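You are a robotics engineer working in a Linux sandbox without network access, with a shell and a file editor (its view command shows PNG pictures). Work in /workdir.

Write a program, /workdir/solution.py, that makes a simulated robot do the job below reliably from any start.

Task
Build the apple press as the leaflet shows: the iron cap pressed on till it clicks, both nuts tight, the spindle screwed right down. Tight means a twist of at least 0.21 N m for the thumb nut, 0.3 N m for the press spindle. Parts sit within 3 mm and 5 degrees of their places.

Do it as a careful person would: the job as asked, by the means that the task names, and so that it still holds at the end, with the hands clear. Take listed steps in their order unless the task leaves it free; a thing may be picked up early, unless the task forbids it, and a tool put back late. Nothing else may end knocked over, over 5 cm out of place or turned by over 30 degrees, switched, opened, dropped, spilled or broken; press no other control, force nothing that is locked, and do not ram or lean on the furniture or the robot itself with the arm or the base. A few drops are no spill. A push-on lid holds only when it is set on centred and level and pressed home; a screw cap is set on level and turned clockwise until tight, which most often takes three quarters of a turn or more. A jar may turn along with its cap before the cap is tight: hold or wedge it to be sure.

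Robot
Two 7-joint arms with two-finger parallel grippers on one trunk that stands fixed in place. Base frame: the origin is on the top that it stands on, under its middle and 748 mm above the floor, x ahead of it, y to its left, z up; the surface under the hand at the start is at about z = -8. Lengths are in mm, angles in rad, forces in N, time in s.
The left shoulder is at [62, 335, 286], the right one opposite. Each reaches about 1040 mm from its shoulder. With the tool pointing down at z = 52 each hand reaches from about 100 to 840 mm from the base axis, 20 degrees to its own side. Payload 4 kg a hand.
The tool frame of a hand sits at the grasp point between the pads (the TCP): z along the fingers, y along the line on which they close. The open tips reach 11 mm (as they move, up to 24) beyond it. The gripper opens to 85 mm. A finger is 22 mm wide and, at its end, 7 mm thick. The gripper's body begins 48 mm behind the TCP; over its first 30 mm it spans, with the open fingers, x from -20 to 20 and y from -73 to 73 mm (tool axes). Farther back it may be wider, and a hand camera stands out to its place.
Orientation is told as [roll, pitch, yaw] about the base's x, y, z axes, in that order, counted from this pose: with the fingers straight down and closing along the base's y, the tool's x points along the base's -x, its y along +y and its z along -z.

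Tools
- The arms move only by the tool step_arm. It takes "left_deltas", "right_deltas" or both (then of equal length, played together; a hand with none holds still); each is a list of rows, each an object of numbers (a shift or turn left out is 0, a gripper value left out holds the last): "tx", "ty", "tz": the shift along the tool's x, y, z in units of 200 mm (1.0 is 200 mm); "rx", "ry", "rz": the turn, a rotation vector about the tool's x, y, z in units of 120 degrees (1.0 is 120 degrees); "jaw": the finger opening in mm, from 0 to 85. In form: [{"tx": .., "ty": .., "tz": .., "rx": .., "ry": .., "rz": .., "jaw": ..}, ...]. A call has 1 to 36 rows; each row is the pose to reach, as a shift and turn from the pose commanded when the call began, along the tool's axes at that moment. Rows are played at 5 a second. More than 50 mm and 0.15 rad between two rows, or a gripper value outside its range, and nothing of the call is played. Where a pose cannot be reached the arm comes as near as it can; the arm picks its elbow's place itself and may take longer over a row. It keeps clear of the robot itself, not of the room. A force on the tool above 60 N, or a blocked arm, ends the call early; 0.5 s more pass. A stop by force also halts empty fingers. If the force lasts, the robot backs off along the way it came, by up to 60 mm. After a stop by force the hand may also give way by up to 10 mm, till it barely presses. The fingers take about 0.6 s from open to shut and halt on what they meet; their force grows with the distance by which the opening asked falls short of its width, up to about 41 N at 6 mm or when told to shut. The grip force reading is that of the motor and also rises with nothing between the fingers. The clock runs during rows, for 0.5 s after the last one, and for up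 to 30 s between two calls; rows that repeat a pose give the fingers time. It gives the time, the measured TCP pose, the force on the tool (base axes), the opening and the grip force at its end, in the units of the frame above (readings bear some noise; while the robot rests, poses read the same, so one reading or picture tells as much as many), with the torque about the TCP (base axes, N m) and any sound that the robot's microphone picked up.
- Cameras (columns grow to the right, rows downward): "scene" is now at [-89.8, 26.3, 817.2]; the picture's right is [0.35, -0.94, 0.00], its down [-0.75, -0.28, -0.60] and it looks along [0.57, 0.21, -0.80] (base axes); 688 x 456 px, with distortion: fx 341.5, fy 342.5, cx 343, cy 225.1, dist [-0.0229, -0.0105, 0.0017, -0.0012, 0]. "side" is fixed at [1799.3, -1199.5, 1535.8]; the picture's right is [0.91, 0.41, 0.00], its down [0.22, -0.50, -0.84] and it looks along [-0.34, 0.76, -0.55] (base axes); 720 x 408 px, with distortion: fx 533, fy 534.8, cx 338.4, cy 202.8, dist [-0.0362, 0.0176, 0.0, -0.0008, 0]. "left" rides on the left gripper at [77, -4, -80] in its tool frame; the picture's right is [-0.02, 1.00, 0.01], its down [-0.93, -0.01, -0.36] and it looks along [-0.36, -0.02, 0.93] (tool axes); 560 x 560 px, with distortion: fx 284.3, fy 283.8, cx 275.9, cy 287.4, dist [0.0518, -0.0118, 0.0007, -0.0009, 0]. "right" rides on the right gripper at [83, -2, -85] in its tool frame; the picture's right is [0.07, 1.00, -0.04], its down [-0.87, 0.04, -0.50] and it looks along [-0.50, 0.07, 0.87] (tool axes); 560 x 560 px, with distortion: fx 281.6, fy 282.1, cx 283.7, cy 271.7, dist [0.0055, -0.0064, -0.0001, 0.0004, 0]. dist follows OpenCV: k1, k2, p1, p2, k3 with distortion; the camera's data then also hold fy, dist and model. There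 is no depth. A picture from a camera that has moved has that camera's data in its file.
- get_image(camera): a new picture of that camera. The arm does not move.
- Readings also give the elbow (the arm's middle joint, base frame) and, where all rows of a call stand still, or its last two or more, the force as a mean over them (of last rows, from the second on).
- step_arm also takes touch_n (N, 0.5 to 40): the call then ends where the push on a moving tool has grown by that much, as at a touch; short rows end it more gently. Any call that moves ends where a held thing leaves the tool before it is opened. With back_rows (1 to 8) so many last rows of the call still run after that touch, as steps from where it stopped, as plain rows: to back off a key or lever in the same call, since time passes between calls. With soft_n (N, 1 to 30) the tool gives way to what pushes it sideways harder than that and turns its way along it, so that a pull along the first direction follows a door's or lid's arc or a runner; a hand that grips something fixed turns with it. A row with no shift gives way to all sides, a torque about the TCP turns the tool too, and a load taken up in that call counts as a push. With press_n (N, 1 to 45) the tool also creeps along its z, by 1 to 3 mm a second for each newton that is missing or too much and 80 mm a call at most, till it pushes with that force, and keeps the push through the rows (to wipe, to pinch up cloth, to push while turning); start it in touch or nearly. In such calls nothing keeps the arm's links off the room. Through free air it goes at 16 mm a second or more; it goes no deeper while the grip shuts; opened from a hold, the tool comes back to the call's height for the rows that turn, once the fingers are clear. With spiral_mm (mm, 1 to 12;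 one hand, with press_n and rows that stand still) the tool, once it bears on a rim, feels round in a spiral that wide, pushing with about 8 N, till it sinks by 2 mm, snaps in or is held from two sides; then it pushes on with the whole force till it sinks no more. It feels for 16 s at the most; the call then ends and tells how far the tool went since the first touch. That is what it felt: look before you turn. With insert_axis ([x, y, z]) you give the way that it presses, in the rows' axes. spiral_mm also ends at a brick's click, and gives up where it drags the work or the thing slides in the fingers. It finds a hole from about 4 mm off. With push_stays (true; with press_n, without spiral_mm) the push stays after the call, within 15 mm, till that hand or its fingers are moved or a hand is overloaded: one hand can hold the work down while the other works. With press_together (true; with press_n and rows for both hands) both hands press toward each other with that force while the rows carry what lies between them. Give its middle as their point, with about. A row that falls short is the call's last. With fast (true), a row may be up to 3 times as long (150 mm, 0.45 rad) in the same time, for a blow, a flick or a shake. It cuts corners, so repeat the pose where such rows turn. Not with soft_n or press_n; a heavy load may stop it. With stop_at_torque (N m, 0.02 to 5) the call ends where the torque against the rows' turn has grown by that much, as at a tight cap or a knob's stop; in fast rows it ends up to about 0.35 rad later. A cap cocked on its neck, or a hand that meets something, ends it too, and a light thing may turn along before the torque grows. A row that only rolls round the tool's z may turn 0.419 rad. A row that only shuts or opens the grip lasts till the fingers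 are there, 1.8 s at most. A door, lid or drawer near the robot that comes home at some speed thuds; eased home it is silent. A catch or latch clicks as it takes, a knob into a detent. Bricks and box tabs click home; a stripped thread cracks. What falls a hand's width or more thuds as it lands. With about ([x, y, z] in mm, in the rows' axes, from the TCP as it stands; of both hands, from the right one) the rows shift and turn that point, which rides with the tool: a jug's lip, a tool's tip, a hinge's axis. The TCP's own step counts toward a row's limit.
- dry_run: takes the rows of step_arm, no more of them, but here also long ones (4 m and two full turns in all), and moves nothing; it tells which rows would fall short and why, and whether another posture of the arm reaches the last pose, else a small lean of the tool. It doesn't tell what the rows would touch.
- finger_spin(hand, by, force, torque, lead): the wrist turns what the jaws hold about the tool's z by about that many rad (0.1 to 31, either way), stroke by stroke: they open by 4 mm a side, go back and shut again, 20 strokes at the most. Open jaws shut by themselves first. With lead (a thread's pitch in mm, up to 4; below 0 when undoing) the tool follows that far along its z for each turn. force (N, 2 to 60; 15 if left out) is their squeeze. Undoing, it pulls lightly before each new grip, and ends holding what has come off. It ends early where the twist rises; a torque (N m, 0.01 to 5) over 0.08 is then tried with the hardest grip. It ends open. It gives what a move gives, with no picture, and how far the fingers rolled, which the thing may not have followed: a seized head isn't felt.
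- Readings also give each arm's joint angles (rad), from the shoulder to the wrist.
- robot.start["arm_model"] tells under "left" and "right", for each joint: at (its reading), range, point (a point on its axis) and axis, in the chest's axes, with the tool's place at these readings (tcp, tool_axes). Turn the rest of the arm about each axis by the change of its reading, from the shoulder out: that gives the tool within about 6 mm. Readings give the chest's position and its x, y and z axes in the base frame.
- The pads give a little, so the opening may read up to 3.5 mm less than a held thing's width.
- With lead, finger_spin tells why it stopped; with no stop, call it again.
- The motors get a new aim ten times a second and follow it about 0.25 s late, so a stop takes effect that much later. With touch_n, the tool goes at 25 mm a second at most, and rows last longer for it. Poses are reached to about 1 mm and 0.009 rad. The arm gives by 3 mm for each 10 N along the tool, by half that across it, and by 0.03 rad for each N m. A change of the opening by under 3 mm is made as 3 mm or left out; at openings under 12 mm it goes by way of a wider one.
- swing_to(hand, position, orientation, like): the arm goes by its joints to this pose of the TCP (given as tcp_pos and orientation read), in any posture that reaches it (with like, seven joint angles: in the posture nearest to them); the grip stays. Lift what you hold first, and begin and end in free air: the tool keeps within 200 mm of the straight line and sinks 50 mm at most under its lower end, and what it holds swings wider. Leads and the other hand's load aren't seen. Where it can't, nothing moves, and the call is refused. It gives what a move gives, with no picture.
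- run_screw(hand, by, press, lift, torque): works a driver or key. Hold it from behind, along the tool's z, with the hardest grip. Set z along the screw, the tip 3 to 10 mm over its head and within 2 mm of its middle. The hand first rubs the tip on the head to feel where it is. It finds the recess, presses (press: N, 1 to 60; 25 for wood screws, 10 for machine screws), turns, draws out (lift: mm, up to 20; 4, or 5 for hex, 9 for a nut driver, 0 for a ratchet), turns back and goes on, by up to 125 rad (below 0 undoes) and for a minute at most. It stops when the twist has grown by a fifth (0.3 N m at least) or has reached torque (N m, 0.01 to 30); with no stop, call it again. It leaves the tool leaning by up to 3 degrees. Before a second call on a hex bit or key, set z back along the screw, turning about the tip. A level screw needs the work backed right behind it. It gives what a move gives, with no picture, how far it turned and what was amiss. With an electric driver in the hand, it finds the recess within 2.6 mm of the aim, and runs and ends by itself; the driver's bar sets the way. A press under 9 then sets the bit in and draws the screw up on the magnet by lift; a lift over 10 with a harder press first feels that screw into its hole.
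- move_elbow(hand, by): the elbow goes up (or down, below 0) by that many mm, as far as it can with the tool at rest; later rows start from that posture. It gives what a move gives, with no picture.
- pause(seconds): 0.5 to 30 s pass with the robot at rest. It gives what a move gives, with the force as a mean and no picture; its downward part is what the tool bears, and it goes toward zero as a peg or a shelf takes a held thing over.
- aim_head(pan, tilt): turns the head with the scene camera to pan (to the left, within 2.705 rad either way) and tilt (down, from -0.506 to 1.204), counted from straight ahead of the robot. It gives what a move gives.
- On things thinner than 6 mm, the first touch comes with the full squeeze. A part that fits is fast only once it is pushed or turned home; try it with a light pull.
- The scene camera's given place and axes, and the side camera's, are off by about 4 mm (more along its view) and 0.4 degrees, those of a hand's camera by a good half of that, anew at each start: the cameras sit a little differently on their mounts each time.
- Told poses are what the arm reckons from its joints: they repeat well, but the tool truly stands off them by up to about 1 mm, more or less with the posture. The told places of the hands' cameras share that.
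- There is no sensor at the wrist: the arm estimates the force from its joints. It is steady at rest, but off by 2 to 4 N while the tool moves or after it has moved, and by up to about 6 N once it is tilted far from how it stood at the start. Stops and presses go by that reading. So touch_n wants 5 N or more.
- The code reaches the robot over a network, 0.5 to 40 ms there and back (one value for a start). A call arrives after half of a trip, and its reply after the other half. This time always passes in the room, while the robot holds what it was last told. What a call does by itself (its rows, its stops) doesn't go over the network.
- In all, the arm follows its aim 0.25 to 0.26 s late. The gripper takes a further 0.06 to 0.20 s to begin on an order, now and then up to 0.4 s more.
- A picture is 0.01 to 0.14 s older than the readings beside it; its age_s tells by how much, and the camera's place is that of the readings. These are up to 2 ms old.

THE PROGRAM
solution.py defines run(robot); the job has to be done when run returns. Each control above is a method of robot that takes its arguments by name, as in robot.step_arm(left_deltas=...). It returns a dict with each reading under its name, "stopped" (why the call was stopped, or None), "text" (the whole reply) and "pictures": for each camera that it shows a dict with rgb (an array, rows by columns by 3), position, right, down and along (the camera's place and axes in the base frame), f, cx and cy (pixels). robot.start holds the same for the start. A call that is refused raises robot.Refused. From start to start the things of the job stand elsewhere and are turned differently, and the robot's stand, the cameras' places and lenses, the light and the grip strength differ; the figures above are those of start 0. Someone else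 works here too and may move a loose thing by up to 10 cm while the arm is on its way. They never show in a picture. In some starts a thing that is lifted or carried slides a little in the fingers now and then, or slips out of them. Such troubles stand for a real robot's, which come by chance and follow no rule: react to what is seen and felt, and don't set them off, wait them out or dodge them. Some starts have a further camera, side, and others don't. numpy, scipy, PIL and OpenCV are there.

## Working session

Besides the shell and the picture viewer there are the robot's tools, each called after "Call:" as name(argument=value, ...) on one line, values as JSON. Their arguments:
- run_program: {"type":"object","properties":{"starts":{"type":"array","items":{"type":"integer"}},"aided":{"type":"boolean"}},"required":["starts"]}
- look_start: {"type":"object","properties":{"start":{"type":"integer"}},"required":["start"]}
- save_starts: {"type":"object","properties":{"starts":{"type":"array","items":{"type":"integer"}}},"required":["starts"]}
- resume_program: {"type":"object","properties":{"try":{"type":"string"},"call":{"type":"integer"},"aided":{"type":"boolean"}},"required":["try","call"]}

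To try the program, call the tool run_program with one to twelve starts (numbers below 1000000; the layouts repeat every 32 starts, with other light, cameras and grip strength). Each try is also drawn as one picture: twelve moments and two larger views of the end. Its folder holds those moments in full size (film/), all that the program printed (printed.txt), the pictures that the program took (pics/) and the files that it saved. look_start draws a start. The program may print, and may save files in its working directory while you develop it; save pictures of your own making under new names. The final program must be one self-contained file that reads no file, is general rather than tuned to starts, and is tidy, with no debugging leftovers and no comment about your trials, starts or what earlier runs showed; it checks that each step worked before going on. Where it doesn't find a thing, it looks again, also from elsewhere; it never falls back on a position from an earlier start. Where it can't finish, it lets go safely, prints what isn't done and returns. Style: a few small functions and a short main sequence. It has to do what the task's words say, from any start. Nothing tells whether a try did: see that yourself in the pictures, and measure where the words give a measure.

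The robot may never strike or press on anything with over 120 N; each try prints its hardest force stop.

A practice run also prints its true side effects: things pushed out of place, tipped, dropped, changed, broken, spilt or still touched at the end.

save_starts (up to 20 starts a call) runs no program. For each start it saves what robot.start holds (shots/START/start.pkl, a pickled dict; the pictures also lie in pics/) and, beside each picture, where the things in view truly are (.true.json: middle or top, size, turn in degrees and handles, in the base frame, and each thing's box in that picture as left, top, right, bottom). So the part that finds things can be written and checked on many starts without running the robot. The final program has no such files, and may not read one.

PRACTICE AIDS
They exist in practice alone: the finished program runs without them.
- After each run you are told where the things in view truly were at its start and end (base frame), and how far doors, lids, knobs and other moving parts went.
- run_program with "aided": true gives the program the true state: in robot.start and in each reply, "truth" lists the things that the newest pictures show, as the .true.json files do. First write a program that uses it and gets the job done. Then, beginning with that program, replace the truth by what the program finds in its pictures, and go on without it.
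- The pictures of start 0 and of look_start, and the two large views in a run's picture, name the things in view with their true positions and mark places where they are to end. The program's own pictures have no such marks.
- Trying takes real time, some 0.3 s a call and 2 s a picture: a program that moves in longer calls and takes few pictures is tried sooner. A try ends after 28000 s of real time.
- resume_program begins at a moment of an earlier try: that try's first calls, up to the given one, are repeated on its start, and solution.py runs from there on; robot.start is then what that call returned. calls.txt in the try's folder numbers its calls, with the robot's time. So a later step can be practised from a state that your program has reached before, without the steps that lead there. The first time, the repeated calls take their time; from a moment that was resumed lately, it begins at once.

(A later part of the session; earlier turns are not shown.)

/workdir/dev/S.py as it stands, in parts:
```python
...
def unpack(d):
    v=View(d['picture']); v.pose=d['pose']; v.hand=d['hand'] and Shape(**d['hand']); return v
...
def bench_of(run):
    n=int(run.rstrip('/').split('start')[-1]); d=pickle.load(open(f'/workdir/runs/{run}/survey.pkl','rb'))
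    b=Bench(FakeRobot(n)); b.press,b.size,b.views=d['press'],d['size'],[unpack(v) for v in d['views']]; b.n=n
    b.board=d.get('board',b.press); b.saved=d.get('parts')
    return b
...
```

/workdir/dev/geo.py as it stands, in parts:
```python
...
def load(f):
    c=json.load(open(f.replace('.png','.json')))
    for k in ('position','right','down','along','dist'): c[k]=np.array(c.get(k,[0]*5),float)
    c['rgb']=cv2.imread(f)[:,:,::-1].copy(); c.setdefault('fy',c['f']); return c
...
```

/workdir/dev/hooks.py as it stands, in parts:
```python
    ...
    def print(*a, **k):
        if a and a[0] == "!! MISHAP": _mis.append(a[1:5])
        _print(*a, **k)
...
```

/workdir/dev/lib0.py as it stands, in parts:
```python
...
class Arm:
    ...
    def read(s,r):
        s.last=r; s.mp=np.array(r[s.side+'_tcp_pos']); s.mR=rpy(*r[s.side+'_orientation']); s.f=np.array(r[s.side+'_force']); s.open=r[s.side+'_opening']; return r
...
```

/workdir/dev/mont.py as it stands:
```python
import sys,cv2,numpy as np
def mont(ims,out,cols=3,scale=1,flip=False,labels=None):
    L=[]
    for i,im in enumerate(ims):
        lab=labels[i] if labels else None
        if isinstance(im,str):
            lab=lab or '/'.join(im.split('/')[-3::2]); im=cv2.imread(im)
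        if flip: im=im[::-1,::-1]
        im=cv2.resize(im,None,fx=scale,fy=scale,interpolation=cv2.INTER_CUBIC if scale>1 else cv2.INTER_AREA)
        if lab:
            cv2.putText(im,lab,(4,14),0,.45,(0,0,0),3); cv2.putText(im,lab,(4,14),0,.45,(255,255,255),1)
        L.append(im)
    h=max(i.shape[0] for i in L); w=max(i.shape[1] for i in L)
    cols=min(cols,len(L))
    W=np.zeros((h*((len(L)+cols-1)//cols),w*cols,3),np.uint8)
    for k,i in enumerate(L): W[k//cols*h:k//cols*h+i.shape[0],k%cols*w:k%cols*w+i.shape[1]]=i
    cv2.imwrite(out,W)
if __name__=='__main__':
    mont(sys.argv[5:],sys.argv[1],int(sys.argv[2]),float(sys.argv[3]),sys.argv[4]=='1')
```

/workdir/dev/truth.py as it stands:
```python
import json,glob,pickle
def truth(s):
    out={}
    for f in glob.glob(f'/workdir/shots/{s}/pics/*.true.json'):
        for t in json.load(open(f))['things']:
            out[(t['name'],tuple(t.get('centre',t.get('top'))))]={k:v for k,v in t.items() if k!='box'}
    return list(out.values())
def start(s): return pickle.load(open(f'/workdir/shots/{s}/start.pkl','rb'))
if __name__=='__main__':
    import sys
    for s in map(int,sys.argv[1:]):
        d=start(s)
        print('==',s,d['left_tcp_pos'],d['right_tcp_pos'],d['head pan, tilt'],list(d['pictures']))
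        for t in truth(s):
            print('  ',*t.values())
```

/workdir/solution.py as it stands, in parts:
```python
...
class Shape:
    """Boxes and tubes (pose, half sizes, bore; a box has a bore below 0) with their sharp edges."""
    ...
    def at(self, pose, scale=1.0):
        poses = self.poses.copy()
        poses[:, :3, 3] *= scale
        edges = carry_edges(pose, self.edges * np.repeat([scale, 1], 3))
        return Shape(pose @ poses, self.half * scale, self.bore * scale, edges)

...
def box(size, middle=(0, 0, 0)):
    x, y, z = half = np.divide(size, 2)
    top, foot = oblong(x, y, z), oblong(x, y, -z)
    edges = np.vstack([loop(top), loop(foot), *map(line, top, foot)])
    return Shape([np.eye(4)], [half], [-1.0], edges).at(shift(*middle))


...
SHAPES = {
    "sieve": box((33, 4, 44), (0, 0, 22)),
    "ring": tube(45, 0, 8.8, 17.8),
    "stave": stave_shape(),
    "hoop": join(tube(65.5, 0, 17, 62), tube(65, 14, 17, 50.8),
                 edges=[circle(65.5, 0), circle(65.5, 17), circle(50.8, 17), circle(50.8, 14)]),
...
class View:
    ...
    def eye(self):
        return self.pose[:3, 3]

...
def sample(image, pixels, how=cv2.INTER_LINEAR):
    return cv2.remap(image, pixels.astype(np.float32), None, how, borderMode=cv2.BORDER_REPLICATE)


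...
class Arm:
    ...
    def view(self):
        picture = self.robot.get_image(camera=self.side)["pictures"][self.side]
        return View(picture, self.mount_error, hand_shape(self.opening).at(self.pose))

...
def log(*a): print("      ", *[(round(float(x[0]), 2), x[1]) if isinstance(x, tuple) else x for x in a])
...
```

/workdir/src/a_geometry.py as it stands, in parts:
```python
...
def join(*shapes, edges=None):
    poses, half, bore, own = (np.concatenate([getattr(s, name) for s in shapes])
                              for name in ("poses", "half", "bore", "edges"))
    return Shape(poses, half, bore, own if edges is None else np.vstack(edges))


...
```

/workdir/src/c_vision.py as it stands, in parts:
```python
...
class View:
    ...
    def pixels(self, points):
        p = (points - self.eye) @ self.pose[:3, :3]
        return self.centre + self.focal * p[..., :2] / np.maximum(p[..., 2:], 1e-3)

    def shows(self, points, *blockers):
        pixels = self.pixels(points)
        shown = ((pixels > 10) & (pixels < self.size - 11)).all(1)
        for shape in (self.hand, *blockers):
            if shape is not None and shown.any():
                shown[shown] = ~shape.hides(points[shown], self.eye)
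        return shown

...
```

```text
                                                                                                                                                                                                                                                                                                                                                                                                                                                                                                                                                                                                                                                                                                                                                                                                                                                                                                                                                                                                                                                                                                                                                                                                                                                                                                                                                                                                                                                                                                                                                                                                                                                                                                                                                                                                                                                                                                                                                                                                                                                                                                                                                                                                                                                                                                                                                                                                                                                         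                                                                                    
SUMMARY [] [(598.4, 'heard: snap')] cpu 154 real 3131

start 54: the program ran to its end; ended at 878 s after 432 calls; force stops 0; side effects: none; picture: runs/025_start54/film.png
truly, at the start (base frame, mm): oak stave middle [763.0, -202.0, 59.0], turned -45.0 degrees; oak stave middle [733.0, -130.0, 59.0], turned -45.0 degrees; oak stave middle [687.0, -143.0, 59.0], turned -57.0 degrees; oak stave middle [655.0, -100.0, 59.0], turned -42.0 degrees; oak stave middle [640.0, -59.0, 59.0], turned -43.0 degrees; oak stave middle [693.0, -248.0, 59.0], turned 139.0 degrees; oak stave middle [663.0, -218.0, 59.0], turned -48.0 degrees; oak stave middle [623.0, -206.0, 59.0], turned -64.0 degrees; oak stave middle [584.0, -166.0, 59.0], turned -42.0 degrees; oak stave middle [572.0, -128.0, 59.0], turned -45.0 degrees; drain ring middle [407.0, 265.0, 10.0], turned -110.0 degrees; spout sieve middle [512.0, 171.0, 27.0], turned -56.0 degrees; basket hoop middle [293.0, 122.0, 14.0], turned -88.0 degrees; wooden plunger middle [157.0, 241.0, 56.0], turned -30.0 degrees; cross beam middle [756.0, -54.0, 16.0], turned -42.0 degrees; iron cap middle [361.0, 322.0, 13.0], turned 46.0 degrees
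truly, at the end (base frame, mm): oak stave middle [806.0, -178.0, 10.0], turned 141.0 degrees; oak stave middle [530.0, -14.0, 85.0], turned -116.0 degrees; oak stave middle [508.0, -36.0, 85.0], turned -153.0 degrees; oak stave middle [440.0, 31.0, 85.0], turned 63.0 degrees; oak stave middle [436.0, 1.0, 85.0], turned 99.0 degrees; oak stave middle [493.0, 58.0, 85.0], turned 171.0 degrees; oak stave middle [594.0, -60.0, 10.0], turned 25.0 degrees; oak stave middle [462.0, 53.0, 85.0], turned -153.0 degrees; oak stave middle [477.0, -40.0, 85.0], turned 170.0 degrees; oak stave middle [450.0, -27.0, 85.0], turned -45.0 degrees; drain ring middle [485.0, 10.0, 36.0], turned 161.0 degrees; spout sieve middle [543.0, 67.0, 52.0], turned -45.0 degrees; basket hoop middle [293.0, 123.0, 14.0], turned -88.0 degrees; wooden plunger middle [157.0, 241.0, 56.0], turned -30.0 degrees; cross beam middle [756.0, -53.0, 16.0], turned -42.0 degrees; iron cap middle [361.0, 322.0, 13.0], turned 46.0 degrees
                                                                                                                                                                                                                                                                                                                                                                                                                                                                                                                                                                                                                                                                                                                                                                                                                                                                                                                                                                                                                                                                                                                                                                                                                                                                                                                                                                                                                                          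                                                                                                                                                                                                                                                                                                                                                                                                 
SUMMARY [(9, 1, "Failed('stopped in row 18 (right hand): the held thing left the tool; the commanded pose is now the measured one')", 427.0), (10, 1, "Failed('stopped in row 4 (right hand): the held thing left the tool; the commanded pose is now the measured one')", 562.5), (10, 2, "Failed('the stave cannot be gripped where it lies')", 613.2), (10, 3, "Failed('the stave cannot be gripped where it lies')", 686.9), (10, 4, "Failed('the stave cannot be gripped where it lies')", 764.1), (10, 5, "Failed('the stave cannot be gripped where it lies')", 838.9)] [(427.0, 'heard: thud'), (427.0, 'stopped in row 18 (right hand): the held thing lef'), (562.5, 'stopped in row 4 (right hand): the held thing left')] cpu 415 real 2140

start 55: the program ran to its end; ended at 1592 s after 893 calls; force stops 0; side effects: none; picture: runs/025_start55/film.png
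truly, at the start (base frame, mm): oak stave middle [820.0, -221.0, 57.0], turned 140.0 degrees; oak stave middle [797.0, -177.0, 57.0], turned -45.0 degrees; oak stave middle [738.0, -168.0, 57.0], turned -33.0 degrees; oak stave middle [706.0, -141.0, 57.0], turned -37.0 degrees; oak stave middle [691.0, -100.0, 57.0], turned -43.0 degrees; oak stave middle [731.0, -305.0, 57.0], turned -34.0 degrees; oak stave middle [724.0, -240.0, 57.0], turned -57.0 degrees; oak stave middle [668.0, -250.0, 57.0], turned 154.0 degrees; oak stave middle [633.0, -218.0, 57.0], turned -44.0 degrees; oak stave middle [627.0, -154.0, 57.0], turned -52.0 degrees; drain ring middle [461.0, 239.0, 6.0], turned 162.0 degrees; spout sieve middle [544.0, 142.0, 23.0], turned 135.0 degrees; basket hoop middle [361.0, 76.0, 10.0], turned -168.0 degrees; wooden plunger middle [194.0, 226.0, 52.0], turned 0.0 degrees; cross beam middle [899.0, -187.0, 12.0], turned -32.0 degrees; iron cap middle [337.0, 294.0, 9.0], turned 177.0 degrees
truly, at the end (base frame, mm): oak stave middle [564.0, 3.0, 84.0], turned 137.0 degrees; oak stave middle [535.0, 17.0, 84.0], turned -7.0 degrees; oak stave middle [553.0, -79.0, 84.0], turned -151.0 degrees; oak stave middle [521.0, -85.0, 84.0], turned -7.0 degrees; oak stave middle [478.0, -43.0, 84.0], turned -79.0 degrees; oak stave middle [579.0, -25.0, 84.0], turned -80.0 degrees; oak stave middle [576.0, -56.0, 84.0], turned -115.0 degrees; oak stave middle [504.0, 12.0, 84.0], turned -152.0 degrees; oak stave middle [481.0, -12.0, 84.0], turned -115.0 degrees; oak stave middle [492.0, -71.0, 84.0], turned 137.0 degrees; drain ring middle [530.0, -34.0, 33.0], turned -143.0 degrees; spout sieve middle [587.0, 27.0, 50.0], turned 136.0 degrees; basket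 hoop middle [529.0, -35.0, 134.0], turned -78.0 degrees; wooden plunger middle [530.0, -34.0, 94.0], turned 19.0 degrees; cross beam middle [528.0, -33.0, 179.0], turned -43.0 degrees; iron cap middle [530.0, -34.0, 147.0], turned 106.0 degrees
                                                                                                                                                                                                                                                                                                                                                                                                                                                                                                                                                                                                                                                                                                                                                                                                                                                                                                                                                                                                                                                                                                                                                                                                                                                                                                                                                                                                                                                                                                                                                                                                                                                                                                                                                                                                                                                                                                                                                                                                                                                                                                                                                                                                                                          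                                                                                                                                                               
SUMMARY [(9, 1, "Failed('the stave does not show in the fingers')", 419.6), (9, 2, "Failed('the stave does not show in the fingers')", 560.2)] [(834.5, 'heard: snap')] cpu 227 real 3686

start 56: the program ran to its end; ended at 1657 s after 1059 calls; force stops 0; side effects: none; picture: runs/025_start56/film.png
truly, at the start (base frame, mm): oak stave middle [589.0, -167.0, 67.0], turned -83.0 degrees; oak stave middle [584.0, -122.0, 67.0], turned -83.0 degrees; oak stave middle [562.0, -89.0, 67.0], turned -80.0 degrees; oak stave middle [552.0, -23.0, 67.0], turned -93.0 degrees; oak stave middle [567.0, 12.0, 67.0], turned 97.0 degrees; oak stave middle [487.0, -179.0, 67.0], turned -83.0 degrees; oak stave middle [502.0, -118.0, 67.0], turned -99.0 degrees; oak stave middle [460.0, -93.0, 67.0], turned -86.0 degrees; oak stave middle [471.0, -45.0, 67.0], turned -83.0 degrees; oak stave middle [447.0, -9.0, 67.0], turned -90.0 degrees; drain ring middle [555.0, 379.0, 15.0], turned 155.0 degrees; spout sieve middle [607.0, 302.0, 32.0], turned 99.0 degrees; basket hoop middle [349.0, 345.0, 19.0], turned 71.0 degrees; wooden plunger middle [315.0, 533.0, 68.0], turned -129.0 degrees; cross beam middle [666.0, -78.0, 22.0], turned 79.0 degrees; iron cap middle [636.0, 487.0, 18.0], turned 153.0 degrees
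truly, at the end (base frame, mm): oak stave middle [536.0, 178.0, 95.0], turned 97.0 degrees; oak stave middle [522.0, 207.0, 95.0], turned 133.0 degrees; oak stave middle [494.0, 223.0, 95.0], turned 169.0 degrees; oak stave middle [445.0, 135.0, 95.0], turned -47.0 degrees; oak stave middle [431.0, 165.0, 95.0], turned -83.0 degrees; oak stave middle [531.0, 145.0, 95.0], turned 61.0 degrees; oak stave middle [507.0, 123.0, 95.0], turned 25.0 degrees; oak stave middle [473.0, 119.0, 95.0], turned -12.0 degrees; oak stave middle [462.0, 219.0, 95.0], turned 25.0 degrees; oak stave middle [438.0, 197.0, 95.0], turned 62.0 degrees; drain ring middle [484.0, 172.0, 43.0], turned 101.0 degrees; spout sieve middle [570.0, 181.0, 60.0], turned -83.0 degrees; basket hoop middle [484.0, 170.0, 146.0], turned 56.0 degrees; wooden plunger middle [485.0, 170.0, 104.0], turned -111.0 degrees; cross beam middle [484.0, 170.0, 192.0], turned 97.0 degrees; iron cap middle [485.0, 170.0, 159.0], turned 134.0 degrees
                                                                                                                                                                                                                                                                                                                                                                                                                                                                                                                                                                                                                                                                                                                                                                                                                                                                                                                                                                                                                                                                                                                                                                                                                                                                                                                                                                                                                                     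                                                                                                                                                                                                                                                                                                                                                                                                                                                                                                                                                                                                                                                                                                                                                                                                                                                                                                        
SUMMARY [(8, 1, "Failed('stopped in row 4 (left hand): the held thing left the tool; the commanded pose is now the measured one')", 421.6)] [(421.6, 'stopped in row 4 (left hand): the held thing left '), (722.1, 'heard: snap')] cpu 216 real 3928

start 57: the program ran to its end; ended at 1468 s after 923 calls; force stops 0; side effects: none; picture: runs/025_start57/film.png
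truly, at the start (base frame, mm): oak stave middle [543.0, -120.0, 64.0], turned -104.0 degrees; oak stave middle [568.0, -81.0, 64.0], turned 88.0 degrees; oak stave middle [548.0, -42.0, 64.0], turned -83.0 degrees; oak stave middle [569.0, 6.0, 64.0], turned -90.0 degrees; oak stave middle [569.0, 50.0, 64.0], turned -90.0 degrees; oak stave middle [449.0, -136.0, 64.0], turned -102.0 degrees; oak stave middle [469.0, -81.0, 64.0], turned -90.0 degrees; oak stave middle [469.0, -37.0, 64.0], turned -90.0 degrees; oak stave middle [469.0, 7.0, 64.0], turned -90.0 degrees; oak stave middle [448.0, 45.0, 64.0], turned -101.0 degrees; drain ring middle [659.0, 484.0, 14.0], turned -136.0 degrees; spout sieve middle [661.0, 320.0, 30.0], turned -90.0 degrees; basket hoop middle [398.0, 458.0, 18.0], turned 66.0 degrees; wooden plunger middle [398.0, 582.0, 65.0], turned 44.0 degrees; cross beam middle [700.0, -121.0, 20.0], turned 128.0 degrees; iron cap middle [673.0, 574.0, 17.0], turned -89.0 degrees
truly, at the end (base frame, mm): oak stave middle [549.0, 181.0, 91.0], turned 53.0 degrees; oak stave middle [550.0, 241.0, 91.0], turned -55.0 degrees; oak stave middle [525.0, 260.0, 91.0], turned 161.0 degrees; oak stave middle [493.0, 260.0, 91.0], turned -163.0 degrees; oak stave middle [458.0, 212.0, 91.0], turned -91.0 degrees; oak stave middle [560.0, 211.0, 91.0], turned 90.0 degrees; oak stave middle [524.0, 163.0, 91.0], turned 17.0 degrees; oak stave middle [492.0, 163.0, 91.0], turned -19.0 degrees; oak stave middle [467.0, 182.0, 91.0], turned -54.0 degrees; oak stave middle [467.0, 242.0, 91.0], turned 53.0 degrees; drain ring middle [510.0, 210.0, 40.0], turned -11.0 degrees; spout sieve middle [592.0, 211.0, 57.0], turned -91.0 degrees; basket hoop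 middle [509.0, 211.0, 140.0], turned 52.0 degrees; wooden plunger middle [510.0, 211.0, 100.0], turned 10.0 degrees; cross beam middle [508.0, 212.0, 185.0], turned -90.0 degrees; iron cap middle [510.0, 211.0, 153.0], turned 75.0 degrees
                                                                                                                                                                                                                                                                                                                                                                                                                                                                                                                                                                                                                                                                                                                                                                                                                                                                                                                                                                                                                                                                                                                                                                                                                                                                                                                                                                                                                                                                                                                                                                                                                                                                                                                                                                                                                                                                                                                                                                                                                                                                                                                                                                                                                                                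                                                                                                                                                                                                                                                                                             
SUMMARY [] [(621.5, 'heard: snap')] cpu 152 real 3533
```

```bash
cd /workdir && ls src && for n in 46 47 48 49 53 55 56 57; do echo "== $n $(grep -c 'press is built' runs/025_start$n/printed.txt) grip $(grep -m1 ' shut ' runs/025_start$n/printed.txt | awk '{print $(NF-1)}')"; awk '/== nut/,0' runs/025_start$n/printed.txt | grep -E 'seated' | sed -E 's/ +/ /g' | rev | cut -c1-130 | rev; done
```

```text
a_geometry.py
b_models.py
c_vision.py
d_arm.py
e1_bench.py
e2_search.py
e3_survey.py
f1_planning.py
f2_handling.py
g_main.py
== 46 1 grip 37.5
== 47 1 grip 30.3
== 48 1 grip 25.3
== 49 1 grip 39.9
== 53 1 grip 28.3
== 55 1 grip 32.2
== 56 1 grip 35.6
== 57 1 grip 18.4bash: rev: command not found
bash: rev: command not found
bash: rev: command not found
bash: rev: command not found
bash: rev: command not found
bash: rev: command not found
bash: rev: command not found
bash: rev: command not found
bash: rev: command not found
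bash: rev: command not found
bash: rev: command not found
bash: rev: command not found
bash: rev: command not found
bash: rev: command not found
bash: rev: command not found
bash: rev: command not found
```

```bash
cd /workdir && for n in 50 51 52 54; do echo "=== $n"; awk '/MISHAP/,0' runs/025_start$n/printed.txt | grep -E 'MISHAP|found|gone|False|missed|pregrasp.*\(0\.[0-3]' | cut -c1-130 | head -16; done; ls runs/025_start50 | head -20; cat dev/at.py
```

```text
=== 50
!! MISHAP 0 1 Failed('the sieve was lost or the arm was blocked') 173.7 []
       gone nut 0.2 [608.42 100.37   9.95]
       gone spindle 0.36 [255.97 321.83   4.48]
       gone sieve 0.11 [512.36 160.    24.8 ]
       found nut 0.51 [ 998. -205.    5.   73.   34.   30.]
       found spindle 0.36 [314. 330.   8.  78. -64. -64.]
       found sieve 0.46 [583.  68.   6.  36. 105. 106.]
!! MISHAP 0 2 Failed('the sieve cannot be gripped where it lies') 224.8 []
       gone nut 0.08 [ 997.88 -207.82    6.61]
       gone spindle 0.42 [256.06 321.86   4.58]
       gone sieve 0.43 [595.14  84.42   6.33]
       found nut 0.48 [888.  21.   5.  79.  33.  29.]
       found spindle 0.43 [314. 329.   9.  78. -65. -65.]
       found sieve 0.69 [584.  69.   6.  27.  75. 123.]
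!! MISHAP 0 3 Failed('the fingers missed the sieve') 350.4 []
       gone plunger 0.37 [229.69 215.74  29.13]
=== 51
!! MISHAP 8 1 Failed('stopped in row 11 (right hand): the held thing left the tool; the commanded pose is now the measured one') 3
       gone stave 0.11 [ 701.55 -234.09   58.92]
       gone spindle 0.28 [319.19 309.21  12.5 ]
       found stave 0.43 [1087. -214.   -6.   83.  -40.  -40.]
       found spindle 0.28 [269. 271.   7.  42.  91.  96.]
!! MISHAP 11 1 Failed('the stave cannot be gripped where it lies') 571.5 []
       gone stave 0.43 [1042.22 -249.36   -5.67]
       gone spindle 0.31 [321.02 306.11  12.44]
       found stave 0.42 [1087. -214.   -6.   83.  -40.  -40.]
       found spindle 0.31 [271. 268.   7.  42.  92.  97.]
!! MISHAP 11 2 Failed('the stave cannot be gripped where it lies') 643.0 []
       gone stave 0.0 [1042.21 -249.31   -5.68]
       gone spindle 0.31 [320.91 306.25  12.46]
       found stave 0.35 [1040. -143.   -6.   83.  -40.  -41.]
       found spindle 0.32 [270. 269.   7.  43.  91.  96.]
!! MISHAP 11 3 Failed('the stave cannot be gripped where it lies') 713.1 []
=== 52
!! MISHAP 7 1 Failed('stopped in row 18 (left hand): the held thing left the tool; the commanded pose is now the measured one') 34
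       gone plunger 0.43 [375.31 626.06  21.  ]
       gone stave 0.11 [476.72 -19.33  55.6 ]
       gone spindle 0.44 [546.62 587.86  11.13]
       found plunger 0.53 [381. 622.  -2.  -7.  -7.  -5.]
       found stave 0.46 [752. 235.  -5.  70.  74.  64.]
       found spindle 0.44 [604. 605.   6.  74. -52. -61.]
!! MISHAP 11 1 Failed('the stave cannot be gripped where it lies') 538.6 []
       gone plunger 0.43 [375.96 626.92  21.26]
       gone stave 0.34 [803.53 234.57  -5.97]
       gone spindle 0.44 [546.6  588.03  11.2 ]
       found plunger 0.43 [378. 624.  -4.  -5.  -6. -12.]
       found stave 0.43 [748. 235.  -6.  70.  69.  69.]
       found spindle 0.44 [604. 605.   6.  74. -52. -61.]
!! MISHAP 11 2 Failed('the stave cannot be gripped where it lies') 606.2 []
       gone stave 0.27 [805.45 234.31  -5.97]
=== 54
!! MISHAP 9 1 Failed('stopped in row 18 (right hand): the held thing left the tool; the commanded pose is now the measured one') 4
       gone stave 0.12 [ 660.11 -219.23   59.18]
       gone spindle 0.31 [277.76 316.67  16.03]
       found stave 0.49 [570. -12.  10.  88.  20.  20.]
       found spindle 0.31 [240. 272.  11.  33.  99. 105.]
!! MISHAP 10 1 Failed('stopped in row 4 (right hand): the held thing left the tool; the commanded pose is now the measured one') 5
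       gone stave 0.1 [ 761.52 -201.61   59.22]
       gone spindle 0.32 [278.59 315.91  16.  ]
       found stave 0.48 [ 838. -137.   10.   86.  -30.  -30.]
       found spindle 0.32 [241. 271.  11.  33.  99. 105.]
!! MISHAP 10 2 Failed('the stave cannot be gripped where it lies') 613.2 []
       gone spindle 0.35 [277.78 315.85  16.01]
       found spindle 0.35 [238. 273.  11.  35.  98. 104.]
!! MISHAP 10 3 Failed('the stave cannot be gripped where it lies') 686.9 []
       gone nut 0.43 [640.21  75.78  11.58]
       gone stave 0.44 [593.2  -60.13  10.12]
calls.txt
film
film.png
pics
printed.txt
solution.py
survey.pkl
survey2.pkl
survey3.pkl
# at.py RUN t0 t1 [x0,y0,x1,y1] [scale] [cols]: the pictures taken between two times -> view/a.png
import sys,glob,cv2
sys.path.insert(0,'/workdir/dev')
from mont import mont
def pics(run,t0,t1):
    T=[float(l.split()[1]) for l in open(f'/workdir/runs/{run}/calls.txt') if 'get_image' in l]
    F=sorted((f for f in glob.glob(f'/workdir/runs/{run}/pics/*.png') if '/000_' not in f),key=lambda f:int(f.split('/')[-1].split('_')[0]))
    return [(t,f) for t,f in zip(T,F) if t0<=t<=t1]
if __name__=='__main__':
    a=sys.argv[1:]+[None]*3; P=pics(a[0],float(a[1]),float(a[2])); x0,y0,x1,y1=map(int,(a[3] or '0,0,560,560').split(','))
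    mont([cv2.imread(f)[y0:y1,x0:x1] for t,f in P],'/workdir/view/a.png',int(a[5] or 4),float(a[4] or .7),labels=[f"{t} {f.split('/')[-1]}" for t,f in P])
```

```bash
cd /workdir && cat > dev/tight.py <<'EOF'
import sys,glob,re
for r in sorted(glob.glob(f'/workdir/runs/{sys.argv[1]}_*')):
    s=open(r+'/printed.txt').read()
    if '== nut' not in s: continue
    print(r[-7:], 'built' if 'press is built' in s else 'NOT', re.search(r' shut .* (\S+) \[\]',s)[1], 'idle', re.findall(r'idle (\S+)',s))
    for l in s[s.index('== nut'):].splitlines():
        if 'seated' in l:
            a,b=l.split('seated'); print('    ',len(a.split()),':',' '.join(a.split()[-14:]),'|',re.sub(' +',' ',b))
EOF
python3 dev/tight.py 025
```

```text
start46 built 37.5 idle ['0.06', '0.04', '-0.0']
     35 : 43 32 12 17 16 14 6 13 25 34 24 32^ 45^ 47^ |  [ -0.27 -0.02 -0.16 0.24 0.1 -153.08] 0.62
     30 : 1 9 -1 6 12 5 26 16 25 38 40 30 50^ 52^ |  [ 0.17 -0.61 -0.09 0.07 0.02 -107.75] 0.64
     24 : 11 9 27 30 28 32 21 35 35 38 33 50 49 39^ |  [ 0.55 -0.21 0.65 0.41 0.44 -115.95] 0.62
start47 built 30.3 idle ['0.03', '0.03', '0.03']
     19 : 7 9 11 30 13 5 11 26 31 50 32 17^ 39^ 45^ |  [ 0.41 -0.22 -0.01 0.09 0.01 23.8 ] 0.64
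     25 : -17 -18 7 -1 4 28 14 29 29 30 44 33^ 36^ 51^ |  [ 0.18 -0.24 0.04 0.1 -0.31 -120.18] 0.53
     27 : 18 20 18 41 34 29 17 35 31 42 44 51 49 57^ |  [ -0.19 0.3 1.11 0.78 0.83 -152.3 ] 0.58
start48 built 25.3 idle ['-0.0', '0.05', '0.03']
     19 : -13 8 6 14 0 24 24 23^ 47^ 42^ 34^ 28^ 30^ 35^ |  [ 0.71 -0.17 -0.37 -0.04 0.09 -42.63] 0.66
     27 : 4 13 25 25 19 31 30^ 13^ 19^ 44^ 41^ 34^ 36^ 37^ |  [ -0.48 0.05 -0.22 0.34 -0.32 -154.94] 0.61
     36 : 24 19 31 32 32 38 37 35 40 45 55 53 45 76 |  [-0.06 0.45 0.67 0.48 -0.65 79.71] 0.64
start49 built 39.9 idle ['-0.09', '-0.11', '-0.1']
     25 : 1 7 1 -0 6 8 21 32 35 40 26 31 37 54^ |  [ 0.4 0.13 -0.35 -0.14 0.34 -33. ] 0.67
     44 : 5 6 13 2 2 16 30 20 22 33 38 39^ 46^ 54^ |  [ 0.41 0.22 0.42 0.3 0.39 91.74] 0.61
     24 : 9 27 31 38 35 40 39 40 38 38 42 47 48 51^ |  [ 0.46 0.2 1.24 0.3 -0.16 -127.89] 0.69
start53 built 28.3 idle ['0.02', '0.03', '-0.03']
     44 : -5 -6 -0 24 22 15 9 19 17 31 36 39 36^ 53^ |  [ -0.01 -0.09 -0.39 -0.13 -0.06 -102.44] 0.63
     41 : -7 -1 -6 -1 9 3 -3 11 19 27 37 39^ 44^ 46^ |  [ -0.21 -0.22 0.05 0.45 -0.1 135.47] 0.63
     19 : 28 15 9 30^ 36^ 31^ 29^ 21^ 44^ 50^ 44^ 35^ 42^ 42^ |  [ -0.23 0.19 0.74 -0.16 0.57 -40.07] 0.61
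start55 built 32.2 idle ['0.11', '0.09', '0.13']
     30 : 4 -5^ 0^ 4^ 3^ -5^ 4^ 1^ 14^ 32^ 36^ 34^ 38^ 46^ |  [-0.43 0.02 0.29 -0.1 -0.18 96.78] 0.61
     29 : 10 8 -12 -5 11 8 15 25 23 25^ 26^ 58^ 41^ 38^ |  [ -0.15 -0.65 0.48 -0.04 0.27 123.26] 0.69
     23 : 42 44 43 35 22 23 24 48 39 52 49 45 39 56 |  [ 0.68 0.44 0.65 0.24 -0.36 -154.15] 0.62
start56 built 35.6 idle ['-0.06', '-0.04', '0.0']
     74 : 4 4 7 9 9 8 7 10 21 21 36 37 44 44 |  [ 0.29 0.27 -0.35 -0.57 -0.01 -140.61] 0.65
     113 : 12 17 16 22 22 26 15 28 30 34 37 38 38 45 |  [-0.17 -0.25 -0.24 0.01 0.04 41.46] 0.61
     34 : 38 36 38 35 33 30 31 28 29 40 47 52 55 59 |  [ 0.51 -0.17 0.28 0.22 -0.41 13.5 ] 0.61
start57 built 18.4 idle ['-0.05', '-0.04', '-0.03']
     26 : 8^ 13^ 8^ 8^ 5 15 21 22 32 34^ 32^ 28^ 24^ 23^ |  [ 0.1 -0.18 0.38 -0.01 0.04 21.33] 0.65
     41 : 19^ 15^ 18^ 10^ 10^ 17^ 8^ 3^ 16 31 18 32 33 27^ |  [-0.01 -0.11 0.02 0.01 -0.06 26.27] 0.66
     11 : 18 15 7 17 19 41^ 37^ 46^ 46^ 57^ 58^ |  [ -0.06 0.59 0.96 0.23 0.13 -18.28] 0.65
```

```bash
cd /workdir/dev && cat > t25.py <<'EOF'
from S import *
C={50:[((579,55,14),2)],51:[((722,-195,27),2)],52:[((497,330,42),2)],54:[((594,-60,10),3),((806,-178,10),3)]}
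ims=[]
for n,L in C.items():
    for c,k in L:
        d=pickle.load(open(f'../runs/025_start{n}/survey{k}.pkl','rb')); V=[unpack(v) for v in d['views']]; c=np.array(c,float)
        V=sorted((v for v in V if v.shows(c[None])[0]),key=lambda v:norm(v.eye-c))[:5]
        for v in V:
            uv=v.pixels(c); r=v.focal[0]*95/norm(v.eye-c); s=260/(2*r)
            ims.append(cv2.warpAffine(np.clip(v.image[:,:,::-1],0,255).astype(np.uint8),np.array([[s,0,-s*(uv[0]-r)],[0,s,-s*(uv[1]-r)]]),(260,260),flags=cv2.INTER_CUBIC))
        ims+=[ims[-1]*0]*(5-len(V))
mont(ims,'../view/a.png',5)
EOF
python3 t25.py
```

```text
(no output)
```

View /workdir/view/a.png

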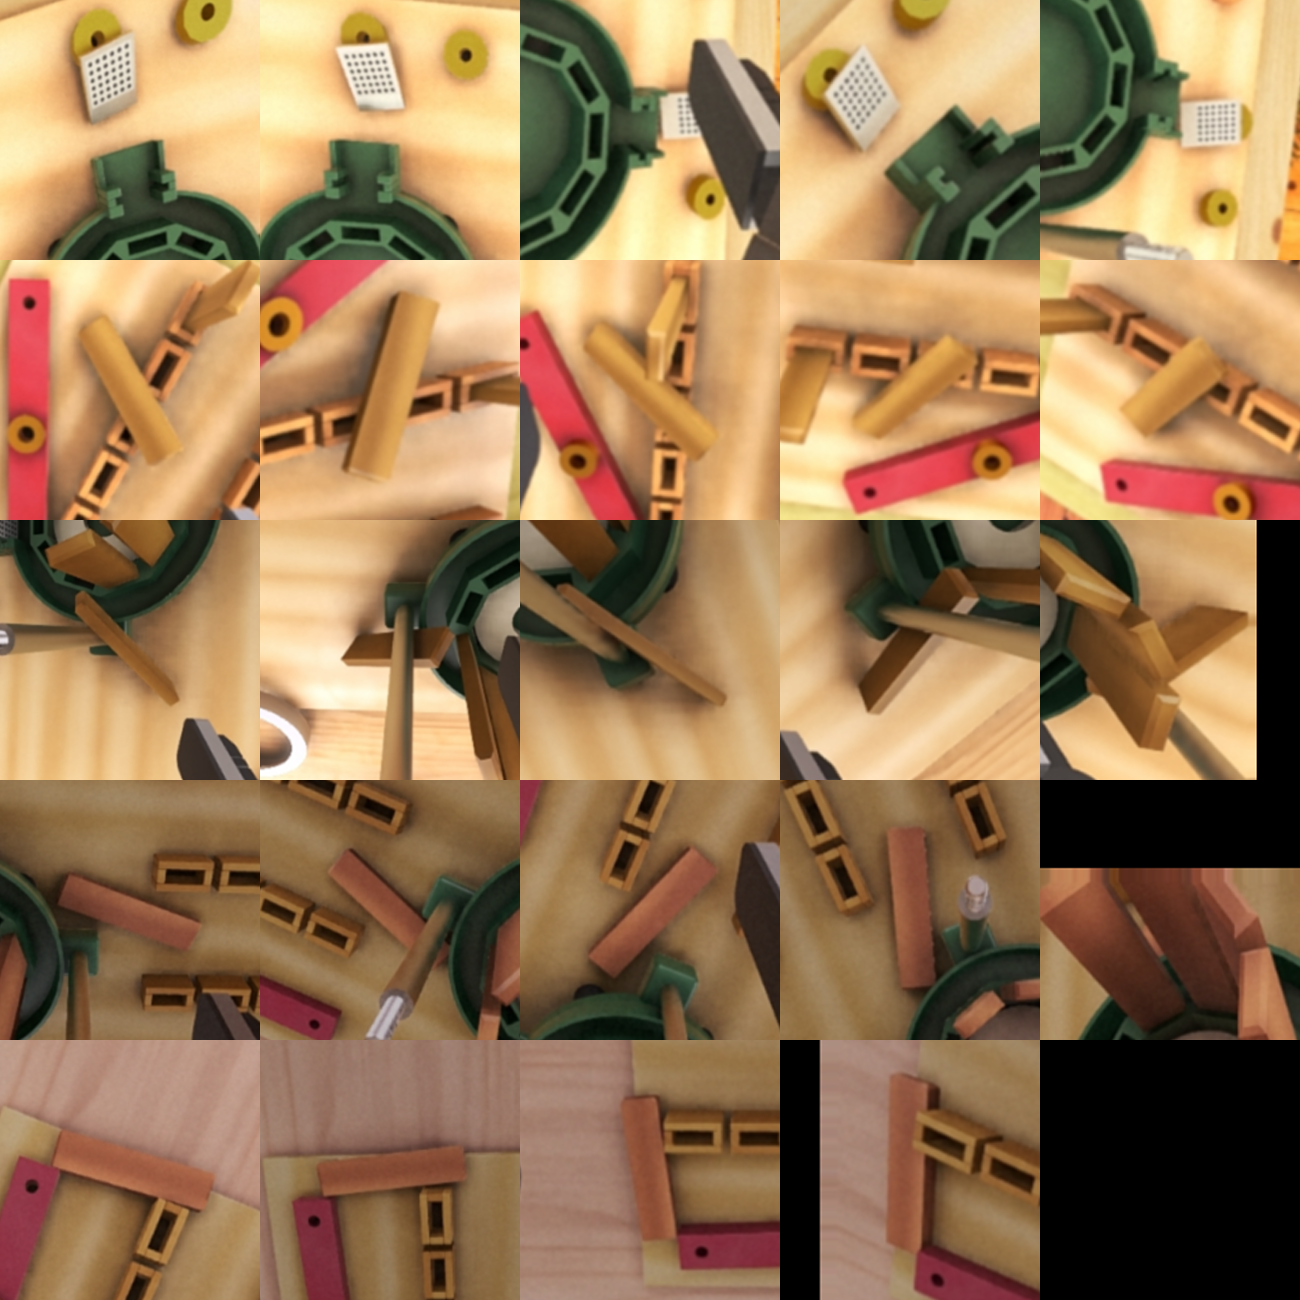

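```bash
cd /workdir && cp solution.py dev/solution_025.py && rm -rf src_025 && cp -r src src_025 && cd dev && cat > t26.py <<'EOF'
from S import *
def grown(shape,m): return Shape(shape.poses,shape.half+m,np.where(shape.bore>0,np.maximum(shape.bore-m,0),shape.bore),shape.edges)
def novelty(view,earlier,then,now,height):
    u=np.dstack(np.meshgrid(*(np.arange(0,n,2.0) for n in view.size)))
    rays=np.dstack([(u-view.centre)/view.focal,np.ones(u.shape[:2])])@view.pose[:3,:3].T
    P=view.eye+rays*(view.eye[2]-height)/np.maximum(-rays[...,2:],0.1)
    new,old=(np.log(sample(v.image,v.pixels(P)).clip(0)+20) for v in (view,earlier))
    valid=(view.shows(P.reshape(-1,3),now)&earlier.shows(P.reshape(-1,3),then)).reshape(P.shape[:2])
    d=new-old; d-=np.median(d[valid],0)
    return d,valid,np.exp(new)-20,np.exp(old)-20
ims=[]
for n,k,ids in ((51,2,(3,6)),(52,2,(4,)),(50,2,(2,))):
    r=f'025_start{n}'; b=bench_of(r); d=pickle.load(open(f'../runs/{r}/survey{k}.pkl','rb')); V=[unpack(v) for v in d['views']]
    same=lambda p,L:any(q[0]==p[0] and norm(q[1][:3,3]-p[1][:3,3])<3 for q in L)
    far=[box((1,1,1))]
    then=grown(join(*far,*(SHAPES[p[0]].at(p[1],b.size) for p in b.saved if not same(p,d['parts']))),3)
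    now=grown(join(*far,*(SHAPES[p[0]].at(p[1],b.size) for p in d['parts'] if p[2])),3)
    for i in ids:
        v=V[i]; e=min(b.views,key=lambda w:norm(w.eye-v.eye)+10*norm(w.focal-v.focal)); t=time.time()
        D,valid,new,old=novelty(v,e,then,now,b.board[2,3]); print(n,i,norm(e.eye-v.eye),time.time()-t)
        lum=np.abs(D.mean(2)); chroma=norm(D-D.mean(2,keepdims=True),axis=2)
        g=lambda x:np.where(valid[...,None],np.clip(x*255,0,255)[...,None]*np.ones(3),(90,0,0)).astype(np.uint8)
        ims+=[new.clip(0,255)[:,:,::-1].astype(np.uint8),old.clip(0,255)[:,:,::-1].astype(np.uint8),g(lum*2),g(chroma*5)]
mont(ims,'../view/a.png',4)
EOF
python3 t26.py
```

```text
51 3 1.947961833432686 0.8046777248382568
51 6 57.68147004380335 0.5866081714630127
52 4 3.0111902769272536 0.5859930515289307
50 2 4.768173864128214 0.35918569564819336
```

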